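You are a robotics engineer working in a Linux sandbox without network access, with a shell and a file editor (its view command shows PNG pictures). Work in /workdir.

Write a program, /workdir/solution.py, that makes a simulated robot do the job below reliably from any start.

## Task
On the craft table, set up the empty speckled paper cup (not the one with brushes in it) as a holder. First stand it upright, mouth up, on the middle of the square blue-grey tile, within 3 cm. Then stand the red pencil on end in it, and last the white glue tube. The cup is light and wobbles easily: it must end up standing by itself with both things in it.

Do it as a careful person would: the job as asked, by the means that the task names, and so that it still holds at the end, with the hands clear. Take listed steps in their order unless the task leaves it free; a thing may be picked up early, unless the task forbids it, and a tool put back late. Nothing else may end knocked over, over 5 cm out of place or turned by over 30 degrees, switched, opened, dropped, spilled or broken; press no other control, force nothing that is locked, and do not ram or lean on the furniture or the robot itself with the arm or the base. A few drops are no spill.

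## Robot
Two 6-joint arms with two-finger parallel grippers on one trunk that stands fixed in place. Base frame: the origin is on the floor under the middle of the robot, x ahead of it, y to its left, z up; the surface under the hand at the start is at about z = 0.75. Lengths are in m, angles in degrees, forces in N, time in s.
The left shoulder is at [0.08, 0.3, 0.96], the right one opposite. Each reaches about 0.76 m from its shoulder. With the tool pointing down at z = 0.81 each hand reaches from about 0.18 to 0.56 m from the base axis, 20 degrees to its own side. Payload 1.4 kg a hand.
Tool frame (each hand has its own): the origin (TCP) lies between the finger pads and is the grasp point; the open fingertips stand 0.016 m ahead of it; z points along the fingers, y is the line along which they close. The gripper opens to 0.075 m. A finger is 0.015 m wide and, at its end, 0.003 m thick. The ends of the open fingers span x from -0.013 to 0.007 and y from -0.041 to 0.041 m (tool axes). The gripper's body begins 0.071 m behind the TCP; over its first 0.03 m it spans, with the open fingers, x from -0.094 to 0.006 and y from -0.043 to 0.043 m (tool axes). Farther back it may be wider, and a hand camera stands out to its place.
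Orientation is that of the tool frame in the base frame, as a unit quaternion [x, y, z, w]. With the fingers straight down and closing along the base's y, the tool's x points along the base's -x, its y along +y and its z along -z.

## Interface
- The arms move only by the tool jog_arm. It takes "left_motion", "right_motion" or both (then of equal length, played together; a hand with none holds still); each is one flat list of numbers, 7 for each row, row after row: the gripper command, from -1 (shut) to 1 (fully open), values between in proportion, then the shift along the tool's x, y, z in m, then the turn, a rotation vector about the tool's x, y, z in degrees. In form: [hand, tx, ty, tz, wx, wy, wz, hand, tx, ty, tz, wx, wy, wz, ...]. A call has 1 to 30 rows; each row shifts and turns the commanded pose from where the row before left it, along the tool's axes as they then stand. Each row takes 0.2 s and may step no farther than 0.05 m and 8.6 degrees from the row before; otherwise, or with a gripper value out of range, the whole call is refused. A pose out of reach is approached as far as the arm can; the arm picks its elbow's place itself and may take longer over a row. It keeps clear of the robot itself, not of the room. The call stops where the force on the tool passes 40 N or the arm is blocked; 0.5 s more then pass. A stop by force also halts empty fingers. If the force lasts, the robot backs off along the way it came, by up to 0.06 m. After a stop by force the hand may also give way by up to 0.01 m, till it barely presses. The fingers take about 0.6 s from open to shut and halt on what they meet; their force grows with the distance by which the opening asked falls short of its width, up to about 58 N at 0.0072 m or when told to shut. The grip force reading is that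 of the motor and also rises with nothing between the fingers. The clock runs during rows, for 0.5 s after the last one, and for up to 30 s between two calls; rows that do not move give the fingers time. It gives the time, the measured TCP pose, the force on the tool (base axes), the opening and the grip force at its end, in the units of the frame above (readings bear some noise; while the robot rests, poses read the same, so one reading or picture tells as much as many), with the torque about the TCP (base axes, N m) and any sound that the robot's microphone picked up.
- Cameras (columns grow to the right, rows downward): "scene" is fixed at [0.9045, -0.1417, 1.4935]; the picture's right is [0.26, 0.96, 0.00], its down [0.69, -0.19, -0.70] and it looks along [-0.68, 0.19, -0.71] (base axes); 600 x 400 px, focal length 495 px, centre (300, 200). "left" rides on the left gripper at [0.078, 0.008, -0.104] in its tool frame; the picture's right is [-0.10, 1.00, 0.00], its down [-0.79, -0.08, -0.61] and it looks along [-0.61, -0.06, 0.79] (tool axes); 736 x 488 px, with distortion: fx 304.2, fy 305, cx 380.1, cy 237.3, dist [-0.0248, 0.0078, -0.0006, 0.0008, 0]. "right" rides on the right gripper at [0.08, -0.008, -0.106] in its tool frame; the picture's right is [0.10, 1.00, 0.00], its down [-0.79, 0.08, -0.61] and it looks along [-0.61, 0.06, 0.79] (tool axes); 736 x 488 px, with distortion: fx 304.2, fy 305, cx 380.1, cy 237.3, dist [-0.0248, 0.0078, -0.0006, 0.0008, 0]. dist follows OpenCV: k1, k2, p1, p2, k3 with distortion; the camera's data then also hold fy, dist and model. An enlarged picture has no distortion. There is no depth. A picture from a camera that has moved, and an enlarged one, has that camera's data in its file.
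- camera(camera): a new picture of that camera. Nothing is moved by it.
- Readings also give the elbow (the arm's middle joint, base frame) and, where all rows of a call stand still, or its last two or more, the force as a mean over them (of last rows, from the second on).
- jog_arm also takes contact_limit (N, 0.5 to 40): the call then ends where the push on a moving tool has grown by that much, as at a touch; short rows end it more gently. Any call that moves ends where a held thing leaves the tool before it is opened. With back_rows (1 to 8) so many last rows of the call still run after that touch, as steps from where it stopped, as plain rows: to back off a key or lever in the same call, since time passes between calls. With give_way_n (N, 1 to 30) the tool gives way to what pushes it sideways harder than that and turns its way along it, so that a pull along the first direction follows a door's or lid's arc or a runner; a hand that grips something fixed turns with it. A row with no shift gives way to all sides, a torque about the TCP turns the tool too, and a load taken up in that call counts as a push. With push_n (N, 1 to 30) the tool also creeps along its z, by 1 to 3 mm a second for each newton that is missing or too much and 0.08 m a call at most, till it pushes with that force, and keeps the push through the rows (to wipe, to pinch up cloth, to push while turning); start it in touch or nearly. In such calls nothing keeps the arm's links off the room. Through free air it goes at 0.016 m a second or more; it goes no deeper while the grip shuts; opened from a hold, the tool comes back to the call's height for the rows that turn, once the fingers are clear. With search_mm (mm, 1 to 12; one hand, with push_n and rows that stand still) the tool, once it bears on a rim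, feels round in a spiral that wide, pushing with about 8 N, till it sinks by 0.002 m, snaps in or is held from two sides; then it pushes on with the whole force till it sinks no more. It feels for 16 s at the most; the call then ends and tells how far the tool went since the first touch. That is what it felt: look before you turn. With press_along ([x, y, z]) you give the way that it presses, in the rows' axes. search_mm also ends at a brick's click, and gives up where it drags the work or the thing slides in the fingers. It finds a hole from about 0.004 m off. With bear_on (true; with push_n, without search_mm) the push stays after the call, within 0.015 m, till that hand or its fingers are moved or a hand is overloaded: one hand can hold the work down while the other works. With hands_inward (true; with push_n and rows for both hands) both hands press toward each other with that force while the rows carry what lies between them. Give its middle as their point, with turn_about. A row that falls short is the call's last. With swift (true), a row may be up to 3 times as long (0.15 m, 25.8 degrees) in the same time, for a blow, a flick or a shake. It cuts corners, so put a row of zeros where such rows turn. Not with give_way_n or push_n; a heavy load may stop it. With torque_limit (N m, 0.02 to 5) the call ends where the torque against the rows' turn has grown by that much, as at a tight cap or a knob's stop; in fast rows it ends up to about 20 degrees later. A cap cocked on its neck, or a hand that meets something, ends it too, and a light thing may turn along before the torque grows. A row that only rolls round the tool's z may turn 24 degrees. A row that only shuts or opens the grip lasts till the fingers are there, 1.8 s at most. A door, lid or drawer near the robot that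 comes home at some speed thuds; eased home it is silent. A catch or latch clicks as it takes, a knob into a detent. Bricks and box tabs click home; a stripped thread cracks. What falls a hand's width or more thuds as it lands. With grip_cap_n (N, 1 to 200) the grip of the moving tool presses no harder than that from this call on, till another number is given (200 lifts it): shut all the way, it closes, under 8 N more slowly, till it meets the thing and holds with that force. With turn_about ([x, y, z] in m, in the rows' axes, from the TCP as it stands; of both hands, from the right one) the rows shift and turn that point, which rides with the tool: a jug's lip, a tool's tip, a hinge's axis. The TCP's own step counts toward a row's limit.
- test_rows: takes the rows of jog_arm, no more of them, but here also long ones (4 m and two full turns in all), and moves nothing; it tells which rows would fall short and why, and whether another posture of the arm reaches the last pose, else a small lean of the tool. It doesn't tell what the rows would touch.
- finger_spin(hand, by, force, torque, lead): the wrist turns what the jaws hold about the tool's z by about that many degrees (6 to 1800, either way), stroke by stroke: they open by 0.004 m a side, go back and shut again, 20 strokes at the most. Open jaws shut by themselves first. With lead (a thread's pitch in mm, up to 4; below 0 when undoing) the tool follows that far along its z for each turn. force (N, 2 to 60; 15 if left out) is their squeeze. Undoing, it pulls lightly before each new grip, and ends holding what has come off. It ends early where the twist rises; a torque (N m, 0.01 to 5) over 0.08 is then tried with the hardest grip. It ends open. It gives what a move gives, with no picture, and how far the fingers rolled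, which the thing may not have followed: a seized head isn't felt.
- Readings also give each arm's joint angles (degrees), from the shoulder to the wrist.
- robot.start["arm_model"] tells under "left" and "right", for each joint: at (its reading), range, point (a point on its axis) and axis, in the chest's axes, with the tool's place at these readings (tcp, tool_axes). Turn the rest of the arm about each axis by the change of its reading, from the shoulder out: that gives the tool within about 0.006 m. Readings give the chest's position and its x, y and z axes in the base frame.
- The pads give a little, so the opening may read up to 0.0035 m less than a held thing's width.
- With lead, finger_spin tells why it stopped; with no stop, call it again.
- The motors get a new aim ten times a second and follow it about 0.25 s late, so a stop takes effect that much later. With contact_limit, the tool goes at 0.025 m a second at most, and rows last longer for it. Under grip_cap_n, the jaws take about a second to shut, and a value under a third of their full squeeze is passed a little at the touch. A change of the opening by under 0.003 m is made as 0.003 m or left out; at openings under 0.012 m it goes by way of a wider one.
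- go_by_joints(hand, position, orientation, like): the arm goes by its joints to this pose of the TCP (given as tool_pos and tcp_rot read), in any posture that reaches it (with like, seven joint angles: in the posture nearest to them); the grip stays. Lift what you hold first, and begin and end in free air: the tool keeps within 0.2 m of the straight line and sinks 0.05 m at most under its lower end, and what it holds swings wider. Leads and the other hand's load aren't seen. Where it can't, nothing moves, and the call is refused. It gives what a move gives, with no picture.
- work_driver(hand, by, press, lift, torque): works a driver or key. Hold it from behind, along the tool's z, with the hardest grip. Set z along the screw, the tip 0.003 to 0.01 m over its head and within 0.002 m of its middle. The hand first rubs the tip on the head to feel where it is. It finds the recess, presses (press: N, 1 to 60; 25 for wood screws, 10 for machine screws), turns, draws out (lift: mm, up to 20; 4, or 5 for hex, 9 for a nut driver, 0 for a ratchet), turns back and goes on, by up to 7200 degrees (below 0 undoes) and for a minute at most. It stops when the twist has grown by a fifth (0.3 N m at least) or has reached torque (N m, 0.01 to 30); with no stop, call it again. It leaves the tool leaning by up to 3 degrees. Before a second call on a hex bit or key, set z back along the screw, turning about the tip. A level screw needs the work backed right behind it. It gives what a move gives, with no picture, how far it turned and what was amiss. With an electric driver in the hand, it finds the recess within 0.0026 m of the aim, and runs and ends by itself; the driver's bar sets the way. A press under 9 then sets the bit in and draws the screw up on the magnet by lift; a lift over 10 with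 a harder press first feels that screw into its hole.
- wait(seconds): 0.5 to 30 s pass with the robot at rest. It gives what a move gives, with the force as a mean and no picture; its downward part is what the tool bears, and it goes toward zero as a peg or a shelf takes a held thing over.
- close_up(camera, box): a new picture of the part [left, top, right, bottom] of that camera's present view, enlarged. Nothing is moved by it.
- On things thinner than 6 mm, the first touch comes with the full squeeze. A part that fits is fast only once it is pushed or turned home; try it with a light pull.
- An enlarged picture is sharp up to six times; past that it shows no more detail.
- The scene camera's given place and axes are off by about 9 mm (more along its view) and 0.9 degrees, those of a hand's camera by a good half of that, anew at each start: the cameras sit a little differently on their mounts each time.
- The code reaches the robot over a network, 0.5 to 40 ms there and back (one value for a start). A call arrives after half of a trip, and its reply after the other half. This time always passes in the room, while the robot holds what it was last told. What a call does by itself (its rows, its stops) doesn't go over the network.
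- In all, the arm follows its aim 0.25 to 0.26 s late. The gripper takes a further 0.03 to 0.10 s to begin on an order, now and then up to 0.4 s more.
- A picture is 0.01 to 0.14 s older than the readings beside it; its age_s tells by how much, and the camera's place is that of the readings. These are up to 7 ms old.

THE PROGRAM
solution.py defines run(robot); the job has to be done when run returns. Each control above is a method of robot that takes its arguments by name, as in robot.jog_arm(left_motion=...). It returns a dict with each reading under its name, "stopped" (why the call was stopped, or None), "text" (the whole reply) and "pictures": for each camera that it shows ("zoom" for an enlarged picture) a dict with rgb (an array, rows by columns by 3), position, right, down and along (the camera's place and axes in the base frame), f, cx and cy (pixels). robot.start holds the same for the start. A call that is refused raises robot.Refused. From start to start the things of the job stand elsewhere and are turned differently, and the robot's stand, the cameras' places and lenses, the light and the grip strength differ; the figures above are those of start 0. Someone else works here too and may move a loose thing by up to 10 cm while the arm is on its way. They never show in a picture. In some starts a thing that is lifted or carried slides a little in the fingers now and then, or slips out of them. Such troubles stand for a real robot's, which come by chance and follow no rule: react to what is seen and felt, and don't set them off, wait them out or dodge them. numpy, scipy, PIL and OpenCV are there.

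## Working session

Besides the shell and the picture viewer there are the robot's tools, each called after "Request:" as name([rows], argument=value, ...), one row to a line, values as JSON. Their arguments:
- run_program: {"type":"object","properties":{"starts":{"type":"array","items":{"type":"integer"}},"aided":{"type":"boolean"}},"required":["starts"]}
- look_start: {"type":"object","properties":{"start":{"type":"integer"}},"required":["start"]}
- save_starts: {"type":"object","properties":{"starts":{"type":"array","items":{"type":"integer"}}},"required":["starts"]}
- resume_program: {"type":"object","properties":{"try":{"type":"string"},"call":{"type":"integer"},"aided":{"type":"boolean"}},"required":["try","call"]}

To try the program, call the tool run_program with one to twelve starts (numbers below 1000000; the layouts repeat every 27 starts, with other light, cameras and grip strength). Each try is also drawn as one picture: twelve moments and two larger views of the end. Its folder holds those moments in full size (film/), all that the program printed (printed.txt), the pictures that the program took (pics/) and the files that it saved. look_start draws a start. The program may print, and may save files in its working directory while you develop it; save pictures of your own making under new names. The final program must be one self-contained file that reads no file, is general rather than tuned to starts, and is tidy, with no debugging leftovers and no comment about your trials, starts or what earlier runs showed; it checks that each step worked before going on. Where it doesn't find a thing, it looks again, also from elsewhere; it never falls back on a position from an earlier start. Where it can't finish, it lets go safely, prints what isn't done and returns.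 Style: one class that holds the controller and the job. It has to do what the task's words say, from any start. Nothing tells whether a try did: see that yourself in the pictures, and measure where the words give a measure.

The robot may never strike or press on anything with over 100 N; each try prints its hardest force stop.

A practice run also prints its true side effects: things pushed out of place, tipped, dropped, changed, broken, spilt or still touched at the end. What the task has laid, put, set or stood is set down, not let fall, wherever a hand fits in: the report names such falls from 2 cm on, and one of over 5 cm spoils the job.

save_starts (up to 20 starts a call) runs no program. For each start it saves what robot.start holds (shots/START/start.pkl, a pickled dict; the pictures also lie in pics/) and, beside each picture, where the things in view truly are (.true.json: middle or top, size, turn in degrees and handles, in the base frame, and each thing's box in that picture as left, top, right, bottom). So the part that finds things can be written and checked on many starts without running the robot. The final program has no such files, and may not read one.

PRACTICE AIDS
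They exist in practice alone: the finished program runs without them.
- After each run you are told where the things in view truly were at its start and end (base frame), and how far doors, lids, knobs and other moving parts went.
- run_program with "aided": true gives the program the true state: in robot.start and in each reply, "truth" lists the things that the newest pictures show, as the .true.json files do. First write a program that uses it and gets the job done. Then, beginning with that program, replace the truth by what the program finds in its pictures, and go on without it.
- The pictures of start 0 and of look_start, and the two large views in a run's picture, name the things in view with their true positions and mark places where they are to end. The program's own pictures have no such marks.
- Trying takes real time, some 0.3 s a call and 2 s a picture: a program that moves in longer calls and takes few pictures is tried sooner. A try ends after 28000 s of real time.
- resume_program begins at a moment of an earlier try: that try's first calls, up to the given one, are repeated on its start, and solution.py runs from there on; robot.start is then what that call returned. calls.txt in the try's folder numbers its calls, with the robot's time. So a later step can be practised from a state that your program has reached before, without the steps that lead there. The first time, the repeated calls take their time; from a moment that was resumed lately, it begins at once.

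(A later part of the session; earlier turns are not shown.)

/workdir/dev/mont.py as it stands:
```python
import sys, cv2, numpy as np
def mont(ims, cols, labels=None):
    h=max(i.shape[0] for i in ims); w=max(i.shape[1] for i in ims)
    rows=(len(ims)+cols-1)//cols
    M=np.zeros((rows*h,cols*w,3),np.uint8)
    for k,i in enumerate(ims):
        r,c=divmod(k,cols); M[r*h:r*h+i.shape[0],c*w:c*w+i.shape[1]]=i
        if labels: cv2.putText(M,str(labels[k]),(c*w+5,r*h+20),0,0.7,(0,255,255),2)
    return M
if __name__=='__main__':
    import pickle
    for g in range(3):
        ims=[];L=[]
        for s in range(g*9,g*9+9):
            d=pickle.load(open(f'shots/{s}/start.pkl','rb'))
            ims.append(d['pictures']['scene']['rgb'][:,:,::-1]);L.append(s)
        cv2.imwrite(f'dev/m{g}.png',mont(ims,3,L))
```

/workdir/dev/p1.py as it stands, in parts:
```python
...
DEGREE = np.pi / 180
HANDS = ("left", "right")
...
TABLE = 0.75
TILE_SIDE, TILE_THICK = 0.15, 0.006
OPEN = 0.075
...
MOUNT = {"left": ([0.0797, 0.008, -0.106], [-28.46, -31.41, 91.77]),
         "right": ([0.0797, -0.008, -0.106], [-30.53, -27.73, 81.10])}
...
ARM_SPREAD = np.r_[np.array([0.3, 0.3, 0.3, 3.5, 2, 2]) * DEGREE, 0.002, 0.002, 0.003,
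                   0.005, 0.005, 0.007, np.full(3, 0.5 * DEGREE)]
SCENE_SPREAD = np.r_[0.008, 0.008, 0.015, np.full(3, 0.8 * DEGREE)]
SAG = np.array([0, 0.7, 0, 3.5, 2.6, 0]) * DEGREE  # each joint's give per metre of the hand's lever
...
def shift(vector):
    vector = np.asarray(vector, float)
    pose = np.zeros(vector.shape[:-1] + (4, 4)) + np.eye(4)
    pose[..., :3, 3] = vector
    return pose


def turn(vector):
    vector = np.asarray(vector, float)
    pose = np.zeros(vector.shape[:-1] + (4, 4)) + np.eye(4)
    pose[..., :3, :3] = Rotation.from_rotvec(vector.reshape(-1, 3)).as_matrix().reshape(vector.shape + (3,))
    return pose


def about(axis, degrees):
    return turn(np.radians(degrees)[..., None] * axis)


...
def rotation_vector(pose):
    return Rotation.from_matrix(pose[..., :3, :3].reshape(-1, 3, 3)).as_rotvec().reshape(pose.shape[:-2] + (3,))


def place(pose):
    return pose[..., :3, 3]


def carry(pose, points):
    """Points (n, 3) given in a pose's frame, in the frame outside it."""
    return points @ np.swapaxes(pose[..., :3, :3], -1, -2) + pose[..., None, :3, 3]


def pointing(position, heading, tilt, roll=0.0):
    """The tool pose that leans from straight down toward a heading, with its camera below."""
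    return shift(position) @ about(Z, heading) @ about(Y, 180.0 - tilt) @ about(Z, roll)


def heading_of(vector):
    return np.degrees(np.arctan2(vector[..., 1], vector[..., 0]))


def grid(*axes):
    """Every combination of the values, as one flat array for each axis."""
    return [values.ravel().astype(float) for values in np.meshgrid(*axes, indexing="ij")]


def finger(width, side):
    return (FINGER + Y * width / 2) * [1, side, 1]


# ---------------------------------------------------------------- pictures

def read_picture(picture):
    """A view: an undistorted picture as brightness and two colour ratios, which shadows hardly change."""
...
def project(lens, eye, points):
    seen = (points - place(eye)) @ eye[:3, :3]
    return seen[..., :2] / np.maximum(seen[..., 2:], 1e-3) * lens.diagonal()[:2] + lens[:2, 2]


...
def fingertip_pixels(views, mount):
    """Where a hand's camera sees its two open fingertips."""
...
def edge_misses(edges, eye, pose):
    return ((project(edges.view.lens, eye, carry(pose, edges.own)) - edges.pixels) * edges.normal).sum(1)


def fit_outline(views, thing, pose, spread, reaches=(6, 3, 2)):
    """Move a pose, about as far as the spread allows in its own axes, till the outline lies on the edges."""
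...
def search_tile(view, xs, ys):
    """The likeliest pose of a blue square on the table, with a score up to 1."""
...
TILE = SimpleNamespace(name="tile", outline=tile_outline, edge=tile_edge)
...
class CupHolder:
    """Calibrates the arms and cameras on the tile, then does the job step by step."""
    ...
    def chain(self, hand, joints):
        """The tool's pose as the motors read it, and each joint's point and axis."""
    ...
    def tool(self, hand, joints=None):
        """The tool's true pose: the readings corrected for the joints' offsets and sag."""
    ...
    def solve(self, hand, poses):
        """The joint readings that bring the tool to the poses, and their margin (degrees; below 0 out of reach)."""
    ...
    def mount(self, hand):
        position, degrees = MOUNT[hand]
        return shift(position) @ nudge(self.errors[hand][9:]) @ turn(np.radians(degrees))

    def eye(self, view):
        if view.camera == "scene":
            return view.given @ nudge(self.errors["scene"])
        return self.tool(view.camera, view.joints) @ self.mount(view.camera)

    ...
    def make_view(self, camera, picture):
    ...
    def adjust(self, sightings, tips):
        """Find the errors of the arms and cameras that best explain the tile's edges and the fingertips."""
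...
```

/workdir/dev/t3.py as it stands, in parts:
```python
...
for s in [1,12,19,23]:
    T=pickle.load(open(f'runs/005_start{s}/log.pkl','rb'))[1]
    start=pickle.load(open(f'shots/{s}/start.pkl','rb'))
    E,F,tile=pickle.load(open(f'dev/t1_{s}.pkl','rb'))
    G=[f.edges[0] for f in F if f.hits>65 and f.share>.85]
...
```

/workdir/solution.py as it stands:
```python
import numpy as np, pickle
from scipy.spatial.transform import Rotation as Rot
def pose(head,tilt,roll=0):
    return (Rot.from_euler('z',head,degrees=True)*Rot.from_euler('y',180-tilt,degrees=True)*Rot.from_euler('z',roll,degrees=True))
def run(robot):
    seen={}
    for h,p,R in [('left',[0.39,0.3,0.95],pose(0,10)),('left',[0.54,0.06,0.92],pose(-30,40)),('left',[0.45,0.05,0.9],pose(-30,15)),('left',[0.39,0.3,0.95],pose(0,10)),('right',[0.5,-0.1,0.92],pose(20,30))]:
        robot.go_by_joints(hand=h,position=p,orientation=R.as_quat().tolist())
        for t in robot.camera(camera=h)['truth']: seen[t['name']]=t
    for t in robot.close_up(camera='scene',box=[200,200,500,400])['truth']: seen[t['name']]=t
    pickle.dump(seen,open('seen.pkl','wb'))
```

View /workdir/dev/m0.png

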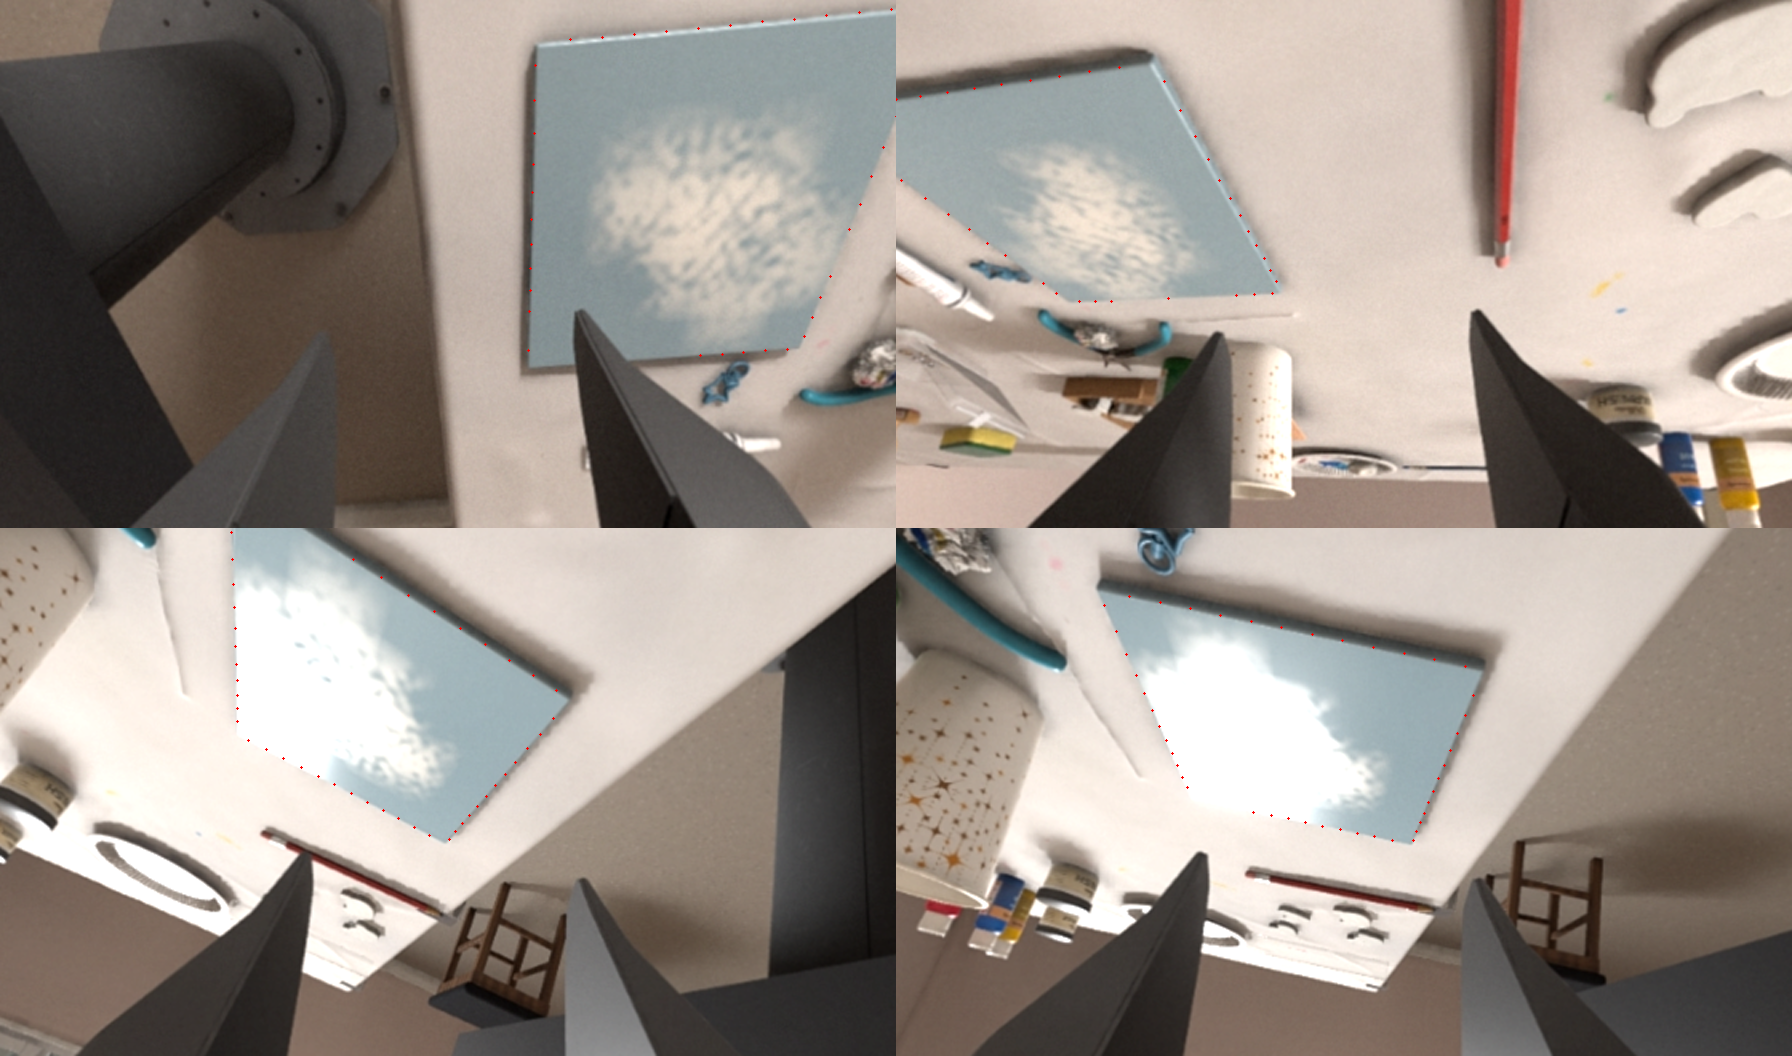

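```bash
cd /workdir; cat > dev/p2.py <<'EOF'

    def look(self, camera):
        return self.make_view(camera, self.robot.camera(camera=camera)["pictures"][camera])

    def azimuth(self, hand, point):
        """The heading of the arm when it reaches for a point."""
        return heading_of(point - self.arms[hand].points[0])

    def look_at(self, hand, target, distance, tilt, heading=0.0, roll=0.0):
        """A view of a point from about that far, or from the nearest pose that the arm reaches."""
        more_tilt, more_distance = grid([0, 8, 16, 24, 32, -8], [0, 0.04, -0.04, 0.08, 0.14])
        poses = pointing(target, self.azimuth(hand, target) + heading, tilt + more_tilt, roll)
        poses = poses @ shift(-Z * (distance + more_distance)[:, None])
        poses = shift(Z * self.lack_of_height(hand, poses)[:, None]) @ poses
        cost = np.abs(more_tilt) / 8 + np.abs(more_distance) / 0.04 + 100 * (self.solve(hand, poses)[1] < 3)
        if cost.min() >= 100:
            return None
        self.travel(hand, poses[cost.argmin()])
        return self.look(hand)

    # ------------------------------------------------------------ moving

    def jog(self, hand, poses, **options):
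        """Send the hand through poses, which are given as the motors read them. Tells whether it got through."""
        now, rows = self.chain(hand, self.joints(hand))[0], []
        for pose in poses:
            step, now = np.linalg.inv(now) @ pose, pose
            rows.append(np.r_[2 * self.opening[hand] / OPEN - 1, place(step), rotation_vector(step) / DEGREE])
        for first in range(0, len(rows), 30):
            self.reading = self.robot.jog_arm(**{hand + "_motion": np.ravel(rows[first:first + 30]).tolist()}, **options)
            if self.reading["stopped"]:
                return False
        return True

    def line(self, hand, start, end, speed):
        """Poses of the tool, as the motors read it, on a straight and gently eased way between two postures."""
        ends = self.chain(hand, np.array([start, end]))[0]
        length = np.linalg.norm(place(ends[1]) - place(ends[0]))
        swing = max(np.abs(end - start).max(), np.linalg.norm(rotation_vector(ends[1] @ np.linalg.inv(ends[0]))))
        rows = int(np.ceil(1.6 * max(length / (0.2 * speed), swing / (5 * DEGREE), 0.6)))
        part = (1 - np.cos(np.pi * np.arange(1, rows + 1) / rows))[:, None] / 2
        poses = self.chain(hand, start + part * (end - start))[0]
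        poses[:, :3, 3] = place(ends[0]) + part * (place(ends[1]) - place(ends[0]))
        return poses

    def move(self, hand, goal, speed=0.12, within=0.01, **options):
        """Go straight to a pose, and make up for the arm's lag till it is within the given distance."""
        joints, margin = self.solve(hand, goal)
        if margin < 0:
            raise RuntimeError(f"the {hand} arm cannot reach the pose it needs")
        for attempt in range(3):
            if not self.jog(hand, self.line(hand, self.joints(hand), joints, speed), **options):
                return False
            if np.linalg.norm(place(self.tool(hand)) - place(goal)) < within:
                break
        return True

    def body(self, hand):
        """Points on the fingers, palm and camera, in the tool frame."""
        fingers = [finger(self.opening[hand], side) for side in (-1, 1)]
        palm = np.transpose(grid([-0.094, -0.044, 0.006], [-0.045, 0, 0.045], [-0.071]))
        camera = np.transpose(grid([-0.016, 0.016], [-0.016, 0.016], [-0.016, 0.016])) + MOUNT[hand][0]
        return np.vstack(fingers + [palm, camera])

    def lack_of_height(self, hand, poses):
        """How far each pose would have to rise for the hand to pass over all that stands on the table."""
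        return np.maximum((0.885 - carry(poses, self.body(hand))[..., 2]).max(-1), 0)

    def travel(self, hand, goal, speed=0.2):
        """Go to a pose by a way that is high enough: up, across and down."""
        start, end = self.joints(hand), self.solve(hand, goal)[0]
        way = self.line(hand, start, end, speed)
        way = np.concatenate([self.chain(hand, start[None])[0], way])
        way = shift(Z * self.lack_of_height(hand, way)[:, None]) @ way
        poses = []
        for here, there in zip([self.chain(hand, start)[0], *way], [*way, self.chain(hand, end)[0]]):
            steps = int(np.linalg.norm(place(there) - place(here)) / (0.2 * speed)) + 1
            poses += [shift((place(here) - place(there)) * k / steps) @ there for k in range(steps - 1, -1, -1)]
        if not self.jog(hand, poses):
            raise RuntimeError(f"the {hand} arm was stopped on its way: {self.reading['stopped']}")
        if np.linalg.norm(place(self.tool(hand)) - place(goal)) > 0.008:
            self.move(hand, goal)

    def park(self, hand):
        self.travel(hand, self.tool(hand, self.arms[hand].home) @ about(Y, -15) @ shift([0, 0, -0.06]))

    def grip(self, hand, opening, **options):
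        self.opening[hand] = opening
        self.jog(hand, [self.chain(hand, self.joints(hand))[0]] * 3, **options)
        return self.reading[hand + "_width"]

    # ------------------------------------------------------------ calibration

    def sight_tile(self, view, near, reach):
        """The tile as one view shows it, whatever the camera's errors; None if it is not in it."""
        ticks = np.arange(-reach - 0.1, reach + 0.1, 0.003)
        pose, score = search_tile(view, near[0] + ticks, near[1] + ticks)
        if self.tile is not None:
            pose = pose @ about(Z, 90 * np.round((heading_of(self.tile[:3, 0]) - heading_of(pose[:3, 0])) / 90))
        reaches = (6, 3, 2) if view.camera == "scene" else (14, 10, 6, 3, 2)
        fit = fit_outline([view], TILE, pose, np.repeat([0.02, 0.1], 3), reaches)
        return fit if score > 0.3 and fit.hits > 45 and fit.share > 0.7 else None

    def calibrate(self):
        scene = self.sight_tile(self.look("scene"), [0.45, 0], 0.3)
        self.tile = shift([*place(scene.pose)[:2], TABLE + TILE_THICK]) @ about(Z, heading_of(scene.pose[:3, 0]))
        sightings, tips = list(scene.edges), {}
        for hand, side in (("right", -1), ("left", 1)):
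            views = [self.look_at(hand, place(self.tile), distance, tilt, side * heading, side * roll)
                     for distance, tilt, heading, roll in CALIBRATION_VIEWS]
            views = [view for view in views if view]
            fits = [self.sight_tile(view, place(self.tile), 0.08) for view in views]
            print(hand, [fit and (fit.hits, round(fit.share, 2)) for fit in fits])
            sightings += [fit.edges[0] for fit in fits if fit]
            tips[hand] = views[0].lens, fingertip_pixels(views, self.mount(hand))
            self.park(hand)
        self.sightings, self.tips = sightings, tips
        print(self.adjust(sightings, tips))


CALIBRATION_VIEWS = [(0.26, 50, 0, 0), (0.17, 25, 25, -75), (0.17, 25, -15, 75), (0.15, 35, 0, 0)]
EOF
cat > dev/x1.py <<'EOF'

import pickle
def run(robot):
    np.set_printoptions(precision=1,suppress=True,linewidth=190)
    T={t['name']:t for t in robot.start['truth']}
    J=CupHolder(robot); J.calibrate()
    print('tile',(place(J.tile)-T['work tile']['top'])*1e3,heading_of(J.tile[:3,0]),T['work tile']['yaw'])
    touches=[]
    c=np.array(T['paper cup']['centre'])*[1,1,0]
    def touch(h,p,head,tilt,roll,z):
        p=np.array([p[0],p[1],z]); P=pointing(p,J.azimuth(h,p)+head,tilt,roll)
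        if J.solve(h,P)[1]<0: print('unreach',p); return
        P=shift(Z*(z-carry(P,J.body(h))[:,2].min()))@P
        J.travel(h,shift(Z*.05)@P); J.move(h,shift(Z*.008)@P,within=.002); o=[]
        for k in range(6):
            J.jog(h,[shift(-Z*.003)@J.chain(h,J.joints(h))[0]])
            o.append((round((carry(J.tool(h),J.body(h))[:,2].min()-z)*1e3,1),J.reading[h+'_ft_force'][2]))
            touches.append((h,z,k,{k:v for k,v in J.reading.items() if k not in('truth','pictures')}))
        print(h,p*1e3,tilt,roll,' '.join(f'{a}/{b}' for a,b in o))
        J.move(h,shift(Z*.05)@P)
    t=np.array(T['work tile']['top'])
    for h in HANDS:
        J.grip(h,0.0)
        if h=='left':
            touch(h,c+[-.2,.26,0],0,0,90,TABLE); touch(h,c+[-.03,.13,0],0,20,0,TABLE)
        else: touch(h,c+[-.25,-.2,0],0,0,90,TABLE)
        touch(h,t+[-.05,0,0],0,15,0,.756); touch(h,t+[.05,0,0],0,30,0,.756)
        J.grip(h,OPEN); J.park(h)
    for e in J.sightings:
        for k in ['light','red','blue','hidden']: delattr(e.view,k)
    pickle.dump((J.sightings,J.tips,J.errors,J.tile,touches,T),open('log.pkl','wb'))
EOF
cat dev/p1.py dev/p2.py dev/x1.py > solution.py
```

```text
(no output)
```

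Request:
run_program(starts=[2,3,10], aided=true)

```text
start 2: the program ran to its end; ended at 203 s after 117 calls; force stops 0; side effects: none; picture: runs/007_start2/film.png
truly, at the start (base frame, m): paper cup middle [0.602, 0.018, 0.806], turned -90.0 degrees; work tile top [0.354, -0.024, 0.756], turned 174.0 degrees; pencil middle [0.382, 0.124, 0.754], turned 31.0 degrees; glue tube middle [0.441, -0.147, 0.756], turned -86.0 degrees; unpainted heart middle [0.434, 0.3, 0.754], turned -80.0 degrees; mobile phone middle [0.377, -0.349, 0.755], turned -83.0 degrees; unpainted bear middle [0.371, 0.26, 0.754], turned -75.0 degrees; clay cat charm middle [0.46, -0.29, 0.757], turned -90.0 degrees; unpainted bear middle [0.351, 0.33, 0.754], turned -110.0 degrees; yellow swivel ring middle [0.455, -0.267, 0.752], turned to -0.0 degrees (shut -100.0, open 100.0); phone side button middle [0.412, -0.384, 0.755], slid to -0.0 (shut 0.0, open 0.001); unpainted heart middle [0.449, 0.366, 0.754], turned -125.0 degrees; bear key charm middle [0.446, -0.217, 0.754], turned -90.0 degrees; acrylic clay roller middle [0.41, 0.443, 0.762], turned -87.0 degrees; clay star bead middle [0.462, -0.166, 0.754], turned -91.0 degrees; case snap tab middle [0.57, -0.202, 0.817], turned to -0.0 degrees (shut 0.0, open 25.0)
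truly, at the end (base frame, m): paper cup middle [0.602, 0.018, 0.806], turned -90.0 degrees; work tile top [0.354, -0.024, 0.756], turned 174.0 degrees; pencil middle [0.382, 0.124, 0.754], turned 31.0 degrees; glue tube middle [0.441, -0.147, 0.756], turned -86.0 degrees; mobile phone middle [0.377, -0.349, 0.755], turned -83.0 degrees; unpainted bear middle [0.371, 0.26, 0.754], turned -75.0 degrees; unpainted bear middle [0.351, 0.33, 0.754], turned -110.0 degrees; unpainted heart middle [0.434, 0.3, 0.754], turned -80.0 degrees; clay cat charm middle [0.46, -0.29, 0.757], turned -90.0 degrees; phone side button middle [0.412, -0.384, 0.755], slid to -0.0 (shut 0.0, open 0.001); yellow swivel ring middle [0.455, -0.267, 0.752], turned to -0.0 degrees (shut -100.0, open 100.0); unpainted heart middle [0.449, 0.366, 0.754], turned -125.0 degrees; bear key charm middle [0.446, -0.217, 0.754], turned -90.0 degrees; acrylic clay roller middle [0.41, 0.443, 0.762], turned -87.0 degrees; clay star bead middle [0.462, -0.166, 0.754], turned -91.0 degrees; case snap tab middle [0.57, -0.202, 0.817], turned to -0.0 degrees (shut 0.0, open 25.0)
truly, parts that move: yellow swivel ring turns from -100 (shut) to 100 (open) degrees: -0 at the start, -0 to -0 on the way, -0 at the end; phone side button slides from 0 (shut) to 1 (open) mm: -0 at the start, -0 to -0 on the way, -0 at the end; case snap tab turns from 0 (shut) to 25 (open) degrees: -0 at the start, -0 to -0 on the way, -0 at the end; blue clasp gate turns from 0 (shut) to 28 (open) degrees: -0 at the start, -0 to -0 on the way, -0 at the end; charm clasp turns from 0 (shut) to 360 (open) degrees: 0 at the start, 0 to 0 on the way, 0 at the end; blue swivel ring turns from 0 (shut) to 360 (open) degrees: -0 at the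 start, -0 to -0 on the way, -0 at the end; case lid turns from 0 (shut) to 136 (open) degrees: 136.2 at the start, 136.2 to 136.2 on the way, 136.2 at the end; box flap turns from 178 (shut) to 0 (open) degrees: -0 at the start, -0 to -0 on the way, -0 at the end
right [(np.int64(87), np.float64(1.0)), (np.int64(87), np.float64(1.0)), (np.int64(80), np.float64(1.0)), (np.int64(88), np.float64(0.99))]
left [(np.int64(92), np.float64(0.96)), (np.int64(82), np.float64(0.99)), (np.int64(79), np.float64(1.0)), (np.int64(83), np.float64(0.99))]
0.6976722420834538
tile [1.  1.1 0. ] 83.2775277475461 174.0
left [402. 278. 750.] 0 90 4.1/1.4 1.2/2.3 1.2/4.8 1.2/7.6 0.6/9.2 0.4/11.3
left [572. 148. 750.] 20 0 4.0/1.7 -0.4/0.8 -0.3/3.2 -0.3/2.8 -0.3/4.9 -1.2/6.1
left [304. -24. 756.] 15 0 3.9/3.1 2.7/3.0 2.0/5.3 2.0/5.8 2.0/7.5 2.0/9.0
left [404. -24. 756.] 30 0 6.2/0.5 4.2/1.6 1.4/2.7 1.4/5.4 1.4/6.0 0.7/7.6
right [ 352. -182.  750.] 0 90 5.2/2.0 1.6/2.3 0.4/3.3 0.2/7.1 0.2/8.3 -0.2/11.3
right [304. -24. 756.] 15 0 4.4/2.5 2.6/1.9 2.6/4.8 2.0/7.5 2.0/9.3 2.0/10.6
right [404. -24. 756.] 30 0 5.7/2.2 3.2/0.7 0.8/3.5 0.8/5.6 0.8/7.6 0.2/8.9

start 3: the program ran to its end; ended at 203 s after 119 calls; force stops 0; side effects: none; picture: runs/007_start3/film.png
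truly, at the start (base frame, m): paper cup middle [0.602, 0.018, 0.806], turned -90.0 degrees; work tile top [0.351, -0.002, 0.756], turned 3.0 degrees; pencil middle [0.543, 0.159, 0.754], turned -159.0 degrees; glue tube middle [0.441, -0.147, 0.756], turned -86.0 degrees; mobile phone middle [0.377, -0.349, 0.755], turned -83.0 degrees; unpainted heart middle [0.434, 0.3, 0.754], turned -80.0 degrees; clay cat charm middle [0.46, -0.29, 0.757], turned -90.0 degrees; unpainted bear middle [0.371, 0.26, 0.754], turned -75.0 degrees; unpainted bear middle [0.351, 0.33, 0.754], turned -110.0 degrees; yellow swivel ring middle [0.455, -0.267, 0.752], turned to -0.0 degrees (shut -100.0, open 100.0); unpainted heart middle [0.449, 0.366, 0.754], turned -125.0 degrees; bear key charm middle [0.446, -0.217, 0.754], turned -90.0 degrees; acrylic clay roller middle [0.41, 0.443, 0.762], turned -87.0 degrees; clay star bead middle [0.462, -0.166, 0.754], turned -91.0 degrees; case snap tab middle [0.57, -0.202, 0.817], turned to -0.0 degrees (shut 0.0, open 25.0); findings case middle [0.566, -0.289, 0.758], turned -15.0 degrees
truly, at the end (base frame, m): paper cup middle [0.602, 0.018, 0.806], turned -90.0 degrees; work tile top [0.351, -0.002, 0.756], turned 3.0 degrees; pencil middle [0.543, 0.159, 0.754], turned -159.0 degrees; glue tube middle [0.441, -0.147, 0.756], turned -86.0 degrees; mobile phone middle [0.377, -0.349, 0.755], turned -83.0 degrees; unpainted bear middle [0.371, 0.26, 0.754], turned -75.0 degrees; unpainted bear middle [0.351, 0.33, 0.754], turned -110.0 degrees; unpainted heart middle [0.434, 0.3, 0.754], turned -80.0 degrees; clay cat charm middle [0.46, -0.29, 0.757], turned -90.0 degrees; yellow swivel ring middle [0.455, -0.267, 0.752],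 turned to -0.0 degrees (shut -100.0, open 100.0); bear key charm middle [0.446, -0.217, 0.754], turned -90.0 degrees; unpainted heart middle [0.449, 0.366, 0.754], turned -125.0 degrees; acrylic clay roller middle [0.41, 0.443, 0.762], turned -87.0 degrees; clay star bead middle [0.462, -0.166, 0.754], turned -91.0 degrees; case snap tab middle [0.57, -0.202, 0.817], turned to -0.0 degrees (shut 0.0, open 25.0); glue cap middle [0.492, -0.144, 0.759], turned -86.0 degrees
truly, parts that move: yellow swivel ring turns from -100 (shut) to 100 (open) degrees: -0 at the start, -0 to -0 on the way, -0 at the end; case snap tab turns from 0 (shut) to 25 (open) degrees: -0 at the start, -0 to -0 on the way, -0 at the end; blue clasp gate turns from 0 (shut) to 28 (open) degrees: -0 at the start, -0 to -0 on the way, -0 at the end; blue swivel ring turns from 0 (shut) to 360 (open) degrees: -0 at the start, -0 to -0 on the way, -0 at the end; pliers handle turns from 0 (shut) to 34 (open) degrees: -0 at the start, -0 to -0 on the way, -0 at the end; case lid turns from 0 (shut) to 136 (open) degrees: 136.2 at the start, 136.2 to 136.2 on the way, 136.2 at the end; box flap turns from 178 (shut) to 0 (open) degrees: -0 at the start, -0 to -0 on the way, -0 at the end
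right [(np.int64(90), np.float64(0.94)), (np.int64(77), np.float64(1.0)), (np.int64(83), np.float64(0.97)), (np.int64(79), np.float64(1.0))]
left [(np.int64(93), np.float64(0.97)), (np.int64(67), np.float64(0.89)), (np.int64(88), np.float64(1.0)), (np.int64(60), np.float64(0.78))]
0.8032996671668517
tile [ 4.3 -1.1  0. ] 2.1910290119322915 3.0
left [402. 278. 750.] 0 90 5.9/1.3 4.2/1.8 1.1/2.7 -1.1/3.4 -1.7/5.1 -1.7/7.3
left [572. 148. 750.] 20 0 5.2/1.7 3.7/1.6 -0.6/1.8 -3.6/2.7 -3.1/4.3 -3.6/4.1
left [301.  -2. 756.] 15 0 5.8/2.4 2.4/1.1 1.4/2.2 1.4/5.5 1.4/6.6 0.8/9.1
left [401.  -2. 756.] 30 0 4.8/2.1 2.0/2.9 -0.1/2.1 0.0/3.9 0.0/6.9 0.0/7.5
right [ 352. -182.  750.] 0 90 2.1/1.0 1.3/3.1 1.4/5.1 0.8/7.8 0.9/9.8 0.9/13.3
right [301.  -2. 756.] 15 0 4.8/2.0 3.9/4.2 3.9/5.5 3.3/8.2 3.3/8.3 3.4/11.2
right [401.  -2. 756.] 30 0 2.8/2.2 3.0/4.8 3.0/7.3 3.0/7.2 2.3/9.6 2.3/11.0

start 10: the program ran to its end; ended at 208 s after 119 calls; force stops 0; side effects: none; picture: runs/007_start10/film.png
truly, at the start (base frame, m): paper cup middle [0.602, -0.032, 0.806], turned -90.0 degrees; work tile top [0.37, 0.027, 0.756], turned -57.0 degrees; pencil middle [0.533, 0.128, 0.754], turned 105.0 degrees; glue tube middle [0.441, -0.197, 0.756], turned -86.0 degrees; unpainted bear middle [0.351, 0.28, 0.754], turned -110.0 degrees; unpainted heart middle [0.449, 0.316, 0.754], turned -125.0 degrees; bear key charm middle [0.446, -0.267, 0.754], turned -90.0 degrees; yellow swivel ring middle [0.455, -0.317, 0.752], turned to -0.0 degrees (shut -100.0, open 100.0); unpainted heart middle [0.434, 0.25, 0.754], turned -80.0 degrees; clay cat charm middle [0.46, -0.34, 0.757], turned -90.0 degrees; acrylic clay roller middle [0.41, 0.393, 0.762], turned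 -87.0 degrees; unpainted bear middle [0.371, 0.21, 0.754], turned -75.0 degrees; mobile phone middle [0.377, -0.399, 0.755], turned -83.0 degrees; clay star bead middle [0.462, -0.216, 0.754], turned -91.0 degrees; glue cap middle [0.492, -0.194, 0.759], turned -86.0 degrees; case snap tab middle [0.57, -0.252, 0.817], turned to -0.0 degrees (shut 0.0, open 25.0)
truly, at the end (base frame, m): paper cup middle [0.602, -0.032, 0.806], turned -90.0 degrees; work tile top [0.37, 0.027, 0.756], turned -57.0 degrees; pencil middle [0.533, 0.128, 0.754], turned 105.0 degrees; glue tube middle [0.441, -0.197, 0.756], turned -86.0 degrees; unpainted bear middle [0.351, 0.28, 0.754], turned -110.0 degrees; bear key charm middle [0.446, -0.267, 0.754], turned -90.0 degrees; unpainted heart middle [0.449, 0.316, 0.754], turned -125.0 degrees; unpainted heart middle [0.434, 0.25, 0.754], turned -80.0 degrees; acrylic clay roller middle [0.41, 0.393, 0.762], turned -87.0 degrees; yellow swivel ring middle [0.455, -0.317, 0.752], turned to -0.0 degrees (shut -100.0, open 100.0); clay cat charm middle [0.46, -0.34, 0.757], turned -90.0 degrees; unpainted bear middle [0.371, 0.21, 0.754], turned -75.0 degrees; mobile phone middle [0.377, -0.399, 0.755], turned -83.0 degrees; clay star bead middle [0.462, -0.216, 0.754], turned -91.0 degrees; case snap tab middle [0.57, -0.252, 0.817], turned to -0.0 degrees (shut 0.0, open 25.0); glue cap middle [0.492, -0.194, 0.759], turned -86.0 degrees
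truly, parts that move: yellow swivel ring turns from -100 (shut) to 100 (open) degrees: -0 at the start, -0 to -0 on the way, -0 at the end; case snap tab turns from 0 (shut) to 25 (open) degrees: -0 at the start, -0 to -0 on the way, -0 at the end; blue clasp gate turns from 0 (shut) to 28 (open) degrees: -0 at the start, -0 to -0 on the way, -0 at the end; blue swivel ring turns from 0 (shut) to 360 (open) degrees: -0 at the start, -0 to -0 on the way, -0 at the end; pliers handle turns from 0 (shut) to 34 (open) degrees: -0 at the start, -0 to -0 on the way, -0 at the end; case lid turns from 0 (shut) to 136 (open) degrees: 136.2 at the start, 136.2 to 136.2 on the way, 136.2 at the end; box flap turns from 178 (shut) to 0 (open) degrees: -0 at the start, -0 to -0 on the way, -0 at the end
right [(np.int64(89), np.float64(0.97)), (np.int64(82), np.float64(0.99)), (np.int64(81), np.float64(0.96)), (np.int64(70), np.float64(0.97))]
left [(np.int64(94), np.float64(0.98)), (np.int64(69), np.float64(1.0)), (np.int64(82), np.float64(0.93)), (np.int64(66), np.float64(0.97))]
0.6361792865632863
tile [2.7 1.4 0. ] 32.42029170696846 -57.0
left [402. 228. 750.] 0 90 5.3/0.7 2.4/2.3 1.8/3.7 0.9/6.4 0.9/7.0 1.1/7.9
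left [572.  98. 750.] 20 0 6.5/1.8 3.4/0.7 -0.2/1.7 -0.6/3.0 -1.5/4.2 -1.4/5.5
left [320.  27. 756.] 15 0 5.0/2.4 2.7/1.3 1.4/3.4 1.4/4.9 1.4/6.6 1.4/9.4
left [420.  27. 756.] 30 0 4.7/1.8 1.4/1.5 0.8/3.2 0.1/6.2 0.1/6.9 0.1/8.0
right [ 352. -232.  750.] 0 90 5.2/3.3 2.1/1.1 1.1/4.1 1.1/6.4 0.6/9.1 0.6/12.4
right [320.  27. 756.] 15 0 4.4/3.1 3.7/3.7 3.7/4.0 3.0/6.6 3.0/9.3 3.1/9.9
right [420.  27. 756.] 30 0 5.6/1.0 5.2/1.1 3.8/1.4 3.1/4.4 2.7/3.6 2.7/5.3
```

```bash
cd /workdir; cat > dev/t4.py <<'EOF'
import sys,pickle,time,types; sys.path.insert(0,'dev')
m=types.ModuleType('m'); exec(open('dev/p1.py').read()+open('dev/p2.py').read(),m.__dict__); globals().update(m.__dict__)
np.set_printoptions(precision=1,suppress=True,linewidth=190)
D=[]
for s in [2,3,10]:
    S,tips,err,tile,touches,T=pickle.load(open(f'runs/007_start{s}/log.pkl','rb')); D.append((s,S,tips,tile,[t for t in touches if t[2]==4],T))
for s in [1,12,19,23]:
    T=pickle.load(open(f'runs/005_start{s}/log.pkl','rb'))[1]
    E,F,tile=pickle.load(open(f'dev/t1_{s}.pkl','rb')); G=[f.edges[0] for f in F if f.hits>65 and f.share>.85]
    J=CupHolder(SimpleNamespace(start=pickle.load(open(f'shots/{s}/start.pkl','rb'))))
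    tips={h:(G[0].view.lens,fingertip_pixels([e.view for e in G if e.view.camera==h],J.mount(h))) for h in HANDS}
    D.append((s,E+G,tips,tile,[],T))
SAG0=m.SAG.copy()
for name,bs,sag in [('base',0,1),('tilt',1.,1),('tilt nosag',1.,0)]:
  print(name); m.SAG=SAG0*sag; Zs=[]
  for s,S,tips,tile,touches,T in D:
    J=CupHolder(SimpleNamespace(start=pickle.load(open(f'shots/{s}/start.pkl','rb'))))
    sp=np.r_[ARM_SPREAD,ARM_SPREAD,SCENE_SPREAD,.05,.05,.2,[bs*DEGREE]*4]
    def tool(h,q,v):
        c=shift(J.arms[h].points[0]*0+place(J.arms[h].tool)); k=39+2*HANDS.index(h)
        return c@turn([v[k],v[k+1],0])@np.linalg.inv(c)@J.tool(h,q)
    def fn(x):
        v=x*sp; J.errors={'left':v[:15],'right':v[15:30],'scene':v[30:36]}
        t=tile@shift([*v[36:38],0])@turn([0,0,v[38]]); out=[edge_misses(S[0],J.eye(S[0].view),t)/2]
        for h in HANDS:
            g=[ed for ed in S if ed.view.camera==h]; eyes=tool(h,np.array([ed.view.joints for ed in g]),v)@J.mount(h)
            out+=[edge_misses(ed,eye,t)/2 for ed,eye in zip(g,eyes)]
            out+=[2*(project(tips[h][0],J.mount(h),np.array([finger(OPEN,sd)[6] for sd in (-1,1)]))-tips[h][1]).ravel()]
        return np.r_[np.concatenate(out),x]
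    R=least_squares(fn,np.zeros(43),loss='soft_l1',f_scale=2); v=R.x*sp; fn(R.x); z=[]
    for h,zz,k,r in touches:
        J.reading=r; J.opening[h]=0; z.append(carry(tool(h,J.joints(h),v),J.body(h))[:,2].min()-zz)
    Zs+=z
    print(s,round(R.cost,1),np.degrees(v[39:]),np.degrees(v[[1,2,16,17]]),v[[9,10,11,24,25,26]]*1e3,np.array(z)*1e3)
  print(np.mean(Zs)*1e3,np.std(Zs)*1e3)
EOF
python3 dev/t4.py
```

```text
base
2 36.4 [0. 0. 0. 0.] [-0.   0.2  0.2  0. ] [-4.5 -5.9 -0.1  0.6  2.   1.9] [ 0.6 -0.3  2.   1.4  0.2  2.   0.8]
3 94.2 [0. 0. 0. 0.] [ 0.4 -0.2 -0.5  0.2] [ 3.1  2.3  2.6  7.   0.2 -1.4] [-1.7 -3.1  1.4  0.   0.9  3.3  2.3]
10 35.7 [0. 0. 0. 0.] [ 0.3 -0.  -0.4  0.1] [-0.4 -2.4  1.6  7.6 -2.1 -4.5] [ 0.9 -1.5  1.4  0.1  0.6  3.   2.7]
1 315.5 [0. 0. 0. 0.] [-0.3 -0.1 -0.4  0.2] [ 2.8 -0.3 -6.2  2.3  0.8  6.6] []
12 419.4 [0. 0. 0. 0.] [-0.6 -0.4 -0.3  0.5] [ 3.9 -1.  -6.   7.6  0.7 -2.1] []
19 289.7 [0. 0. 0. 0.] [-0.2  0.5 -0.7  0.2] [ 4.1 -3.4 -3.4  1.8 -0.  -3. ] []
23 294.1 [0. 0. 0. 0.] [-0.1  0.2 -0.3 -0.2] [  8.9  -2.  -12.1  -3.9  -3.8   8.8] []
0.8241180869762126 1.5580931794211945
tilt
2 30.0 [-0.2  0.1 -0.1 -1.2] [ 0.   0.1 -0.  -0.1] [-4.6 -5.8 -0.   0.2  2.5  2.2] [-0.4 -1.4  2.1  1.2  2.1  2.6  3. ]
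3 90.5 [ 0.6  0.1  0.7 -0.3] [ 0.  -0.3 -0.   0.2] [ 3.2  2.1  2.4  6.7  0.1 -1.2] [ 0.6 -0.7  1.5  0.3 -0.2  3.6  2.5]
10 30.9 [-0.1  0.9  0.9  0.1] [ 0.  -0.   0.1  0.2] [-0.3 -2.1  1.5  7.4 -2.4 -4.3] [-0.2 -4.4  1.6 -0.6 -2.6  3.4  2.4]
1 249.8 [ 1.  -0.4 -0.1 -0.6] [-0.4 -0.2 -0.1  0.2] [ 2.9 -0.2 -5.9  2.1  1.   6.5] []
12 308.5 [ 1.1 -0.4 -0.6 -0.7] [-0.7 -0.4 -0.3  0.5] [ 4.4 -1.  -5.8  7.7  0.8 -2.5] []
19 205.5 [ 1.  -0.8  0.7  0.6] [-0.   0.6 -0.7  0.3] [ 4.3 -2.8 -3.3  1.2  0.4 -2.6] []
23 239.8 [ 0.8 -0.6  0.2 -0.9] [-0.1  0.2  0.1 -0.3] [  9.3  -1.3 -12.   -4.7  -3.5   8.5] []
0.7858778445968643 2.0028650123951794
tilt nosag
2 37.9 [-0.2  0.2 -0.1 -1.2] [ 0.1  0.2 -0.  -0.1] [-4.6 -5.7 -0.2  0.3  2.6  1.9] [-0.5 -0.3  2.7  2.   2.5  3.1  4.1]
3 95.2 [ 0.7  0.2  0.7 -0.2] [ 0.1 -0.3  0.   0.3] [ 3.2  2.2  2.2  6.7  0.1 -1.4] [ 0.8  0.7  1.7  0.9 -0.5  3.9  3.1]
10 35.3 [0.  1.  0.9 0.2] [ 0.1 -0.   0.1  0.3] [-0.4 -2.1  1.4  7.4 -2.5 -4.5] [ 0.2 -2.5  2.   0.2 -2.9  3.7  3. ]
1 282.6 [ 1.3 -0.4 -0.2 -0.4] [-0.3 -0.2  0.1  0.3] [ 2.7 -0.  -8.   2.5  1.   5.5] []
12 363.6 [ 1.3 -0.2 -0.7 -0.7] [-0.4 -0.4  0.1  0.5] [ 4.3 -0.6 -8.1  7.9  0.6 -3.7] []
19 258.3 [ 1.4 -0.6  0.6  0.7] [ 0.1  0.6 -0.3  0.5] [ 4.9 -2.7 -4.5  1.6  0.4 -3.5] []
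23 299.4 [ 1.2 -0.4  0.1 -1. ] [ 0.1  0.2  0.8 -0.4] [ 10.   -0.9 -13.3  -4.5  -4.2   6.5] []
1.3294779261514516 1.9453287600385447
```

```bash
cd /workdir; cat > dev/lib.py <<'EOF'
import sys,pickle,time,types,glob,os; sys.path.insert(0,'/workdir/dev')
from mont import mont
m=types.ModuleType('m'); exec(compile(''.join(open(f).read() for f in sorted(glob.glob('/workdir/dev/p[0-9].py'))),'all','exec'),m.__dict__); globals().update({k:v for k,v in m.__dict__.items() if k[:2]!='__'})
np.set_printoptions(precision=1,suppress=True,linewidth=190)
def job(s): return CupHolder(SimpleNamespace(start=pickle.load(open(f'/workdir/shots/{s%27 if s>39 else s}/start.pkl','rb'))))
EOF
cat > dev/a.py <<'EOF'
from lib import *
def plain(v):
    l=v.light; ok=v.hidden==0; bright=ok&(l>np.percentile(l[ok],60))
    red,blue=(cv2.GaussianBlur(c,(0,0),1.5) for c in (v.red,v.blue))
    col=np.hypot(red-np.median(red[bright]),(blue-np.median(blue[bright]))/1.5)
    g=np.hypot(*np.gradient(cv2.GaussianBlur(l,(0,0),1.0)))
    p=(col<0.05)&(g<0.022)&(l>np.median(l[bright])-0.7)&ok
    p=cv2.morphologyEx(p.astype(np.uint8),cv2.MORPH_OPEN,cv2.getStructuringElement(cv2.MORPH_ELLIPSE,(5,5)))
    n,lab,st,_=cv2.connectedComponentsWithStats(p,connectivity=4)
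    return (p>0)&(st[lab,4]>2500)
ims=[]
for s,ks in [(2,[1,5]),(3,[2,5]),(10,[1,8])]:
    S,tips,err,tile,touches,T=pickle.load(open(f'runs/007_start{s}/log.pkl','rb')); J=job(s); J.errors=err
    for k in ks:
        o=S[k].view; v=read_picture(dict(f=1,cx=0,cy=0,rgb=o.rgb)); v.hidden=np.zeros(v.light.shape); v.hidden[345:]=np.nan
        im=np.clip(o.rgb[:350,:,::-1]*1.3,0,255); im[plain(v)[:350]]*=[.8,1,.8]; ims.append(im.astype(np.uint8))
cv2.imwrite('dev/m0.png',mont(ims,2))
EOF
python3 dev/a.py
```

```text
(no output)
```

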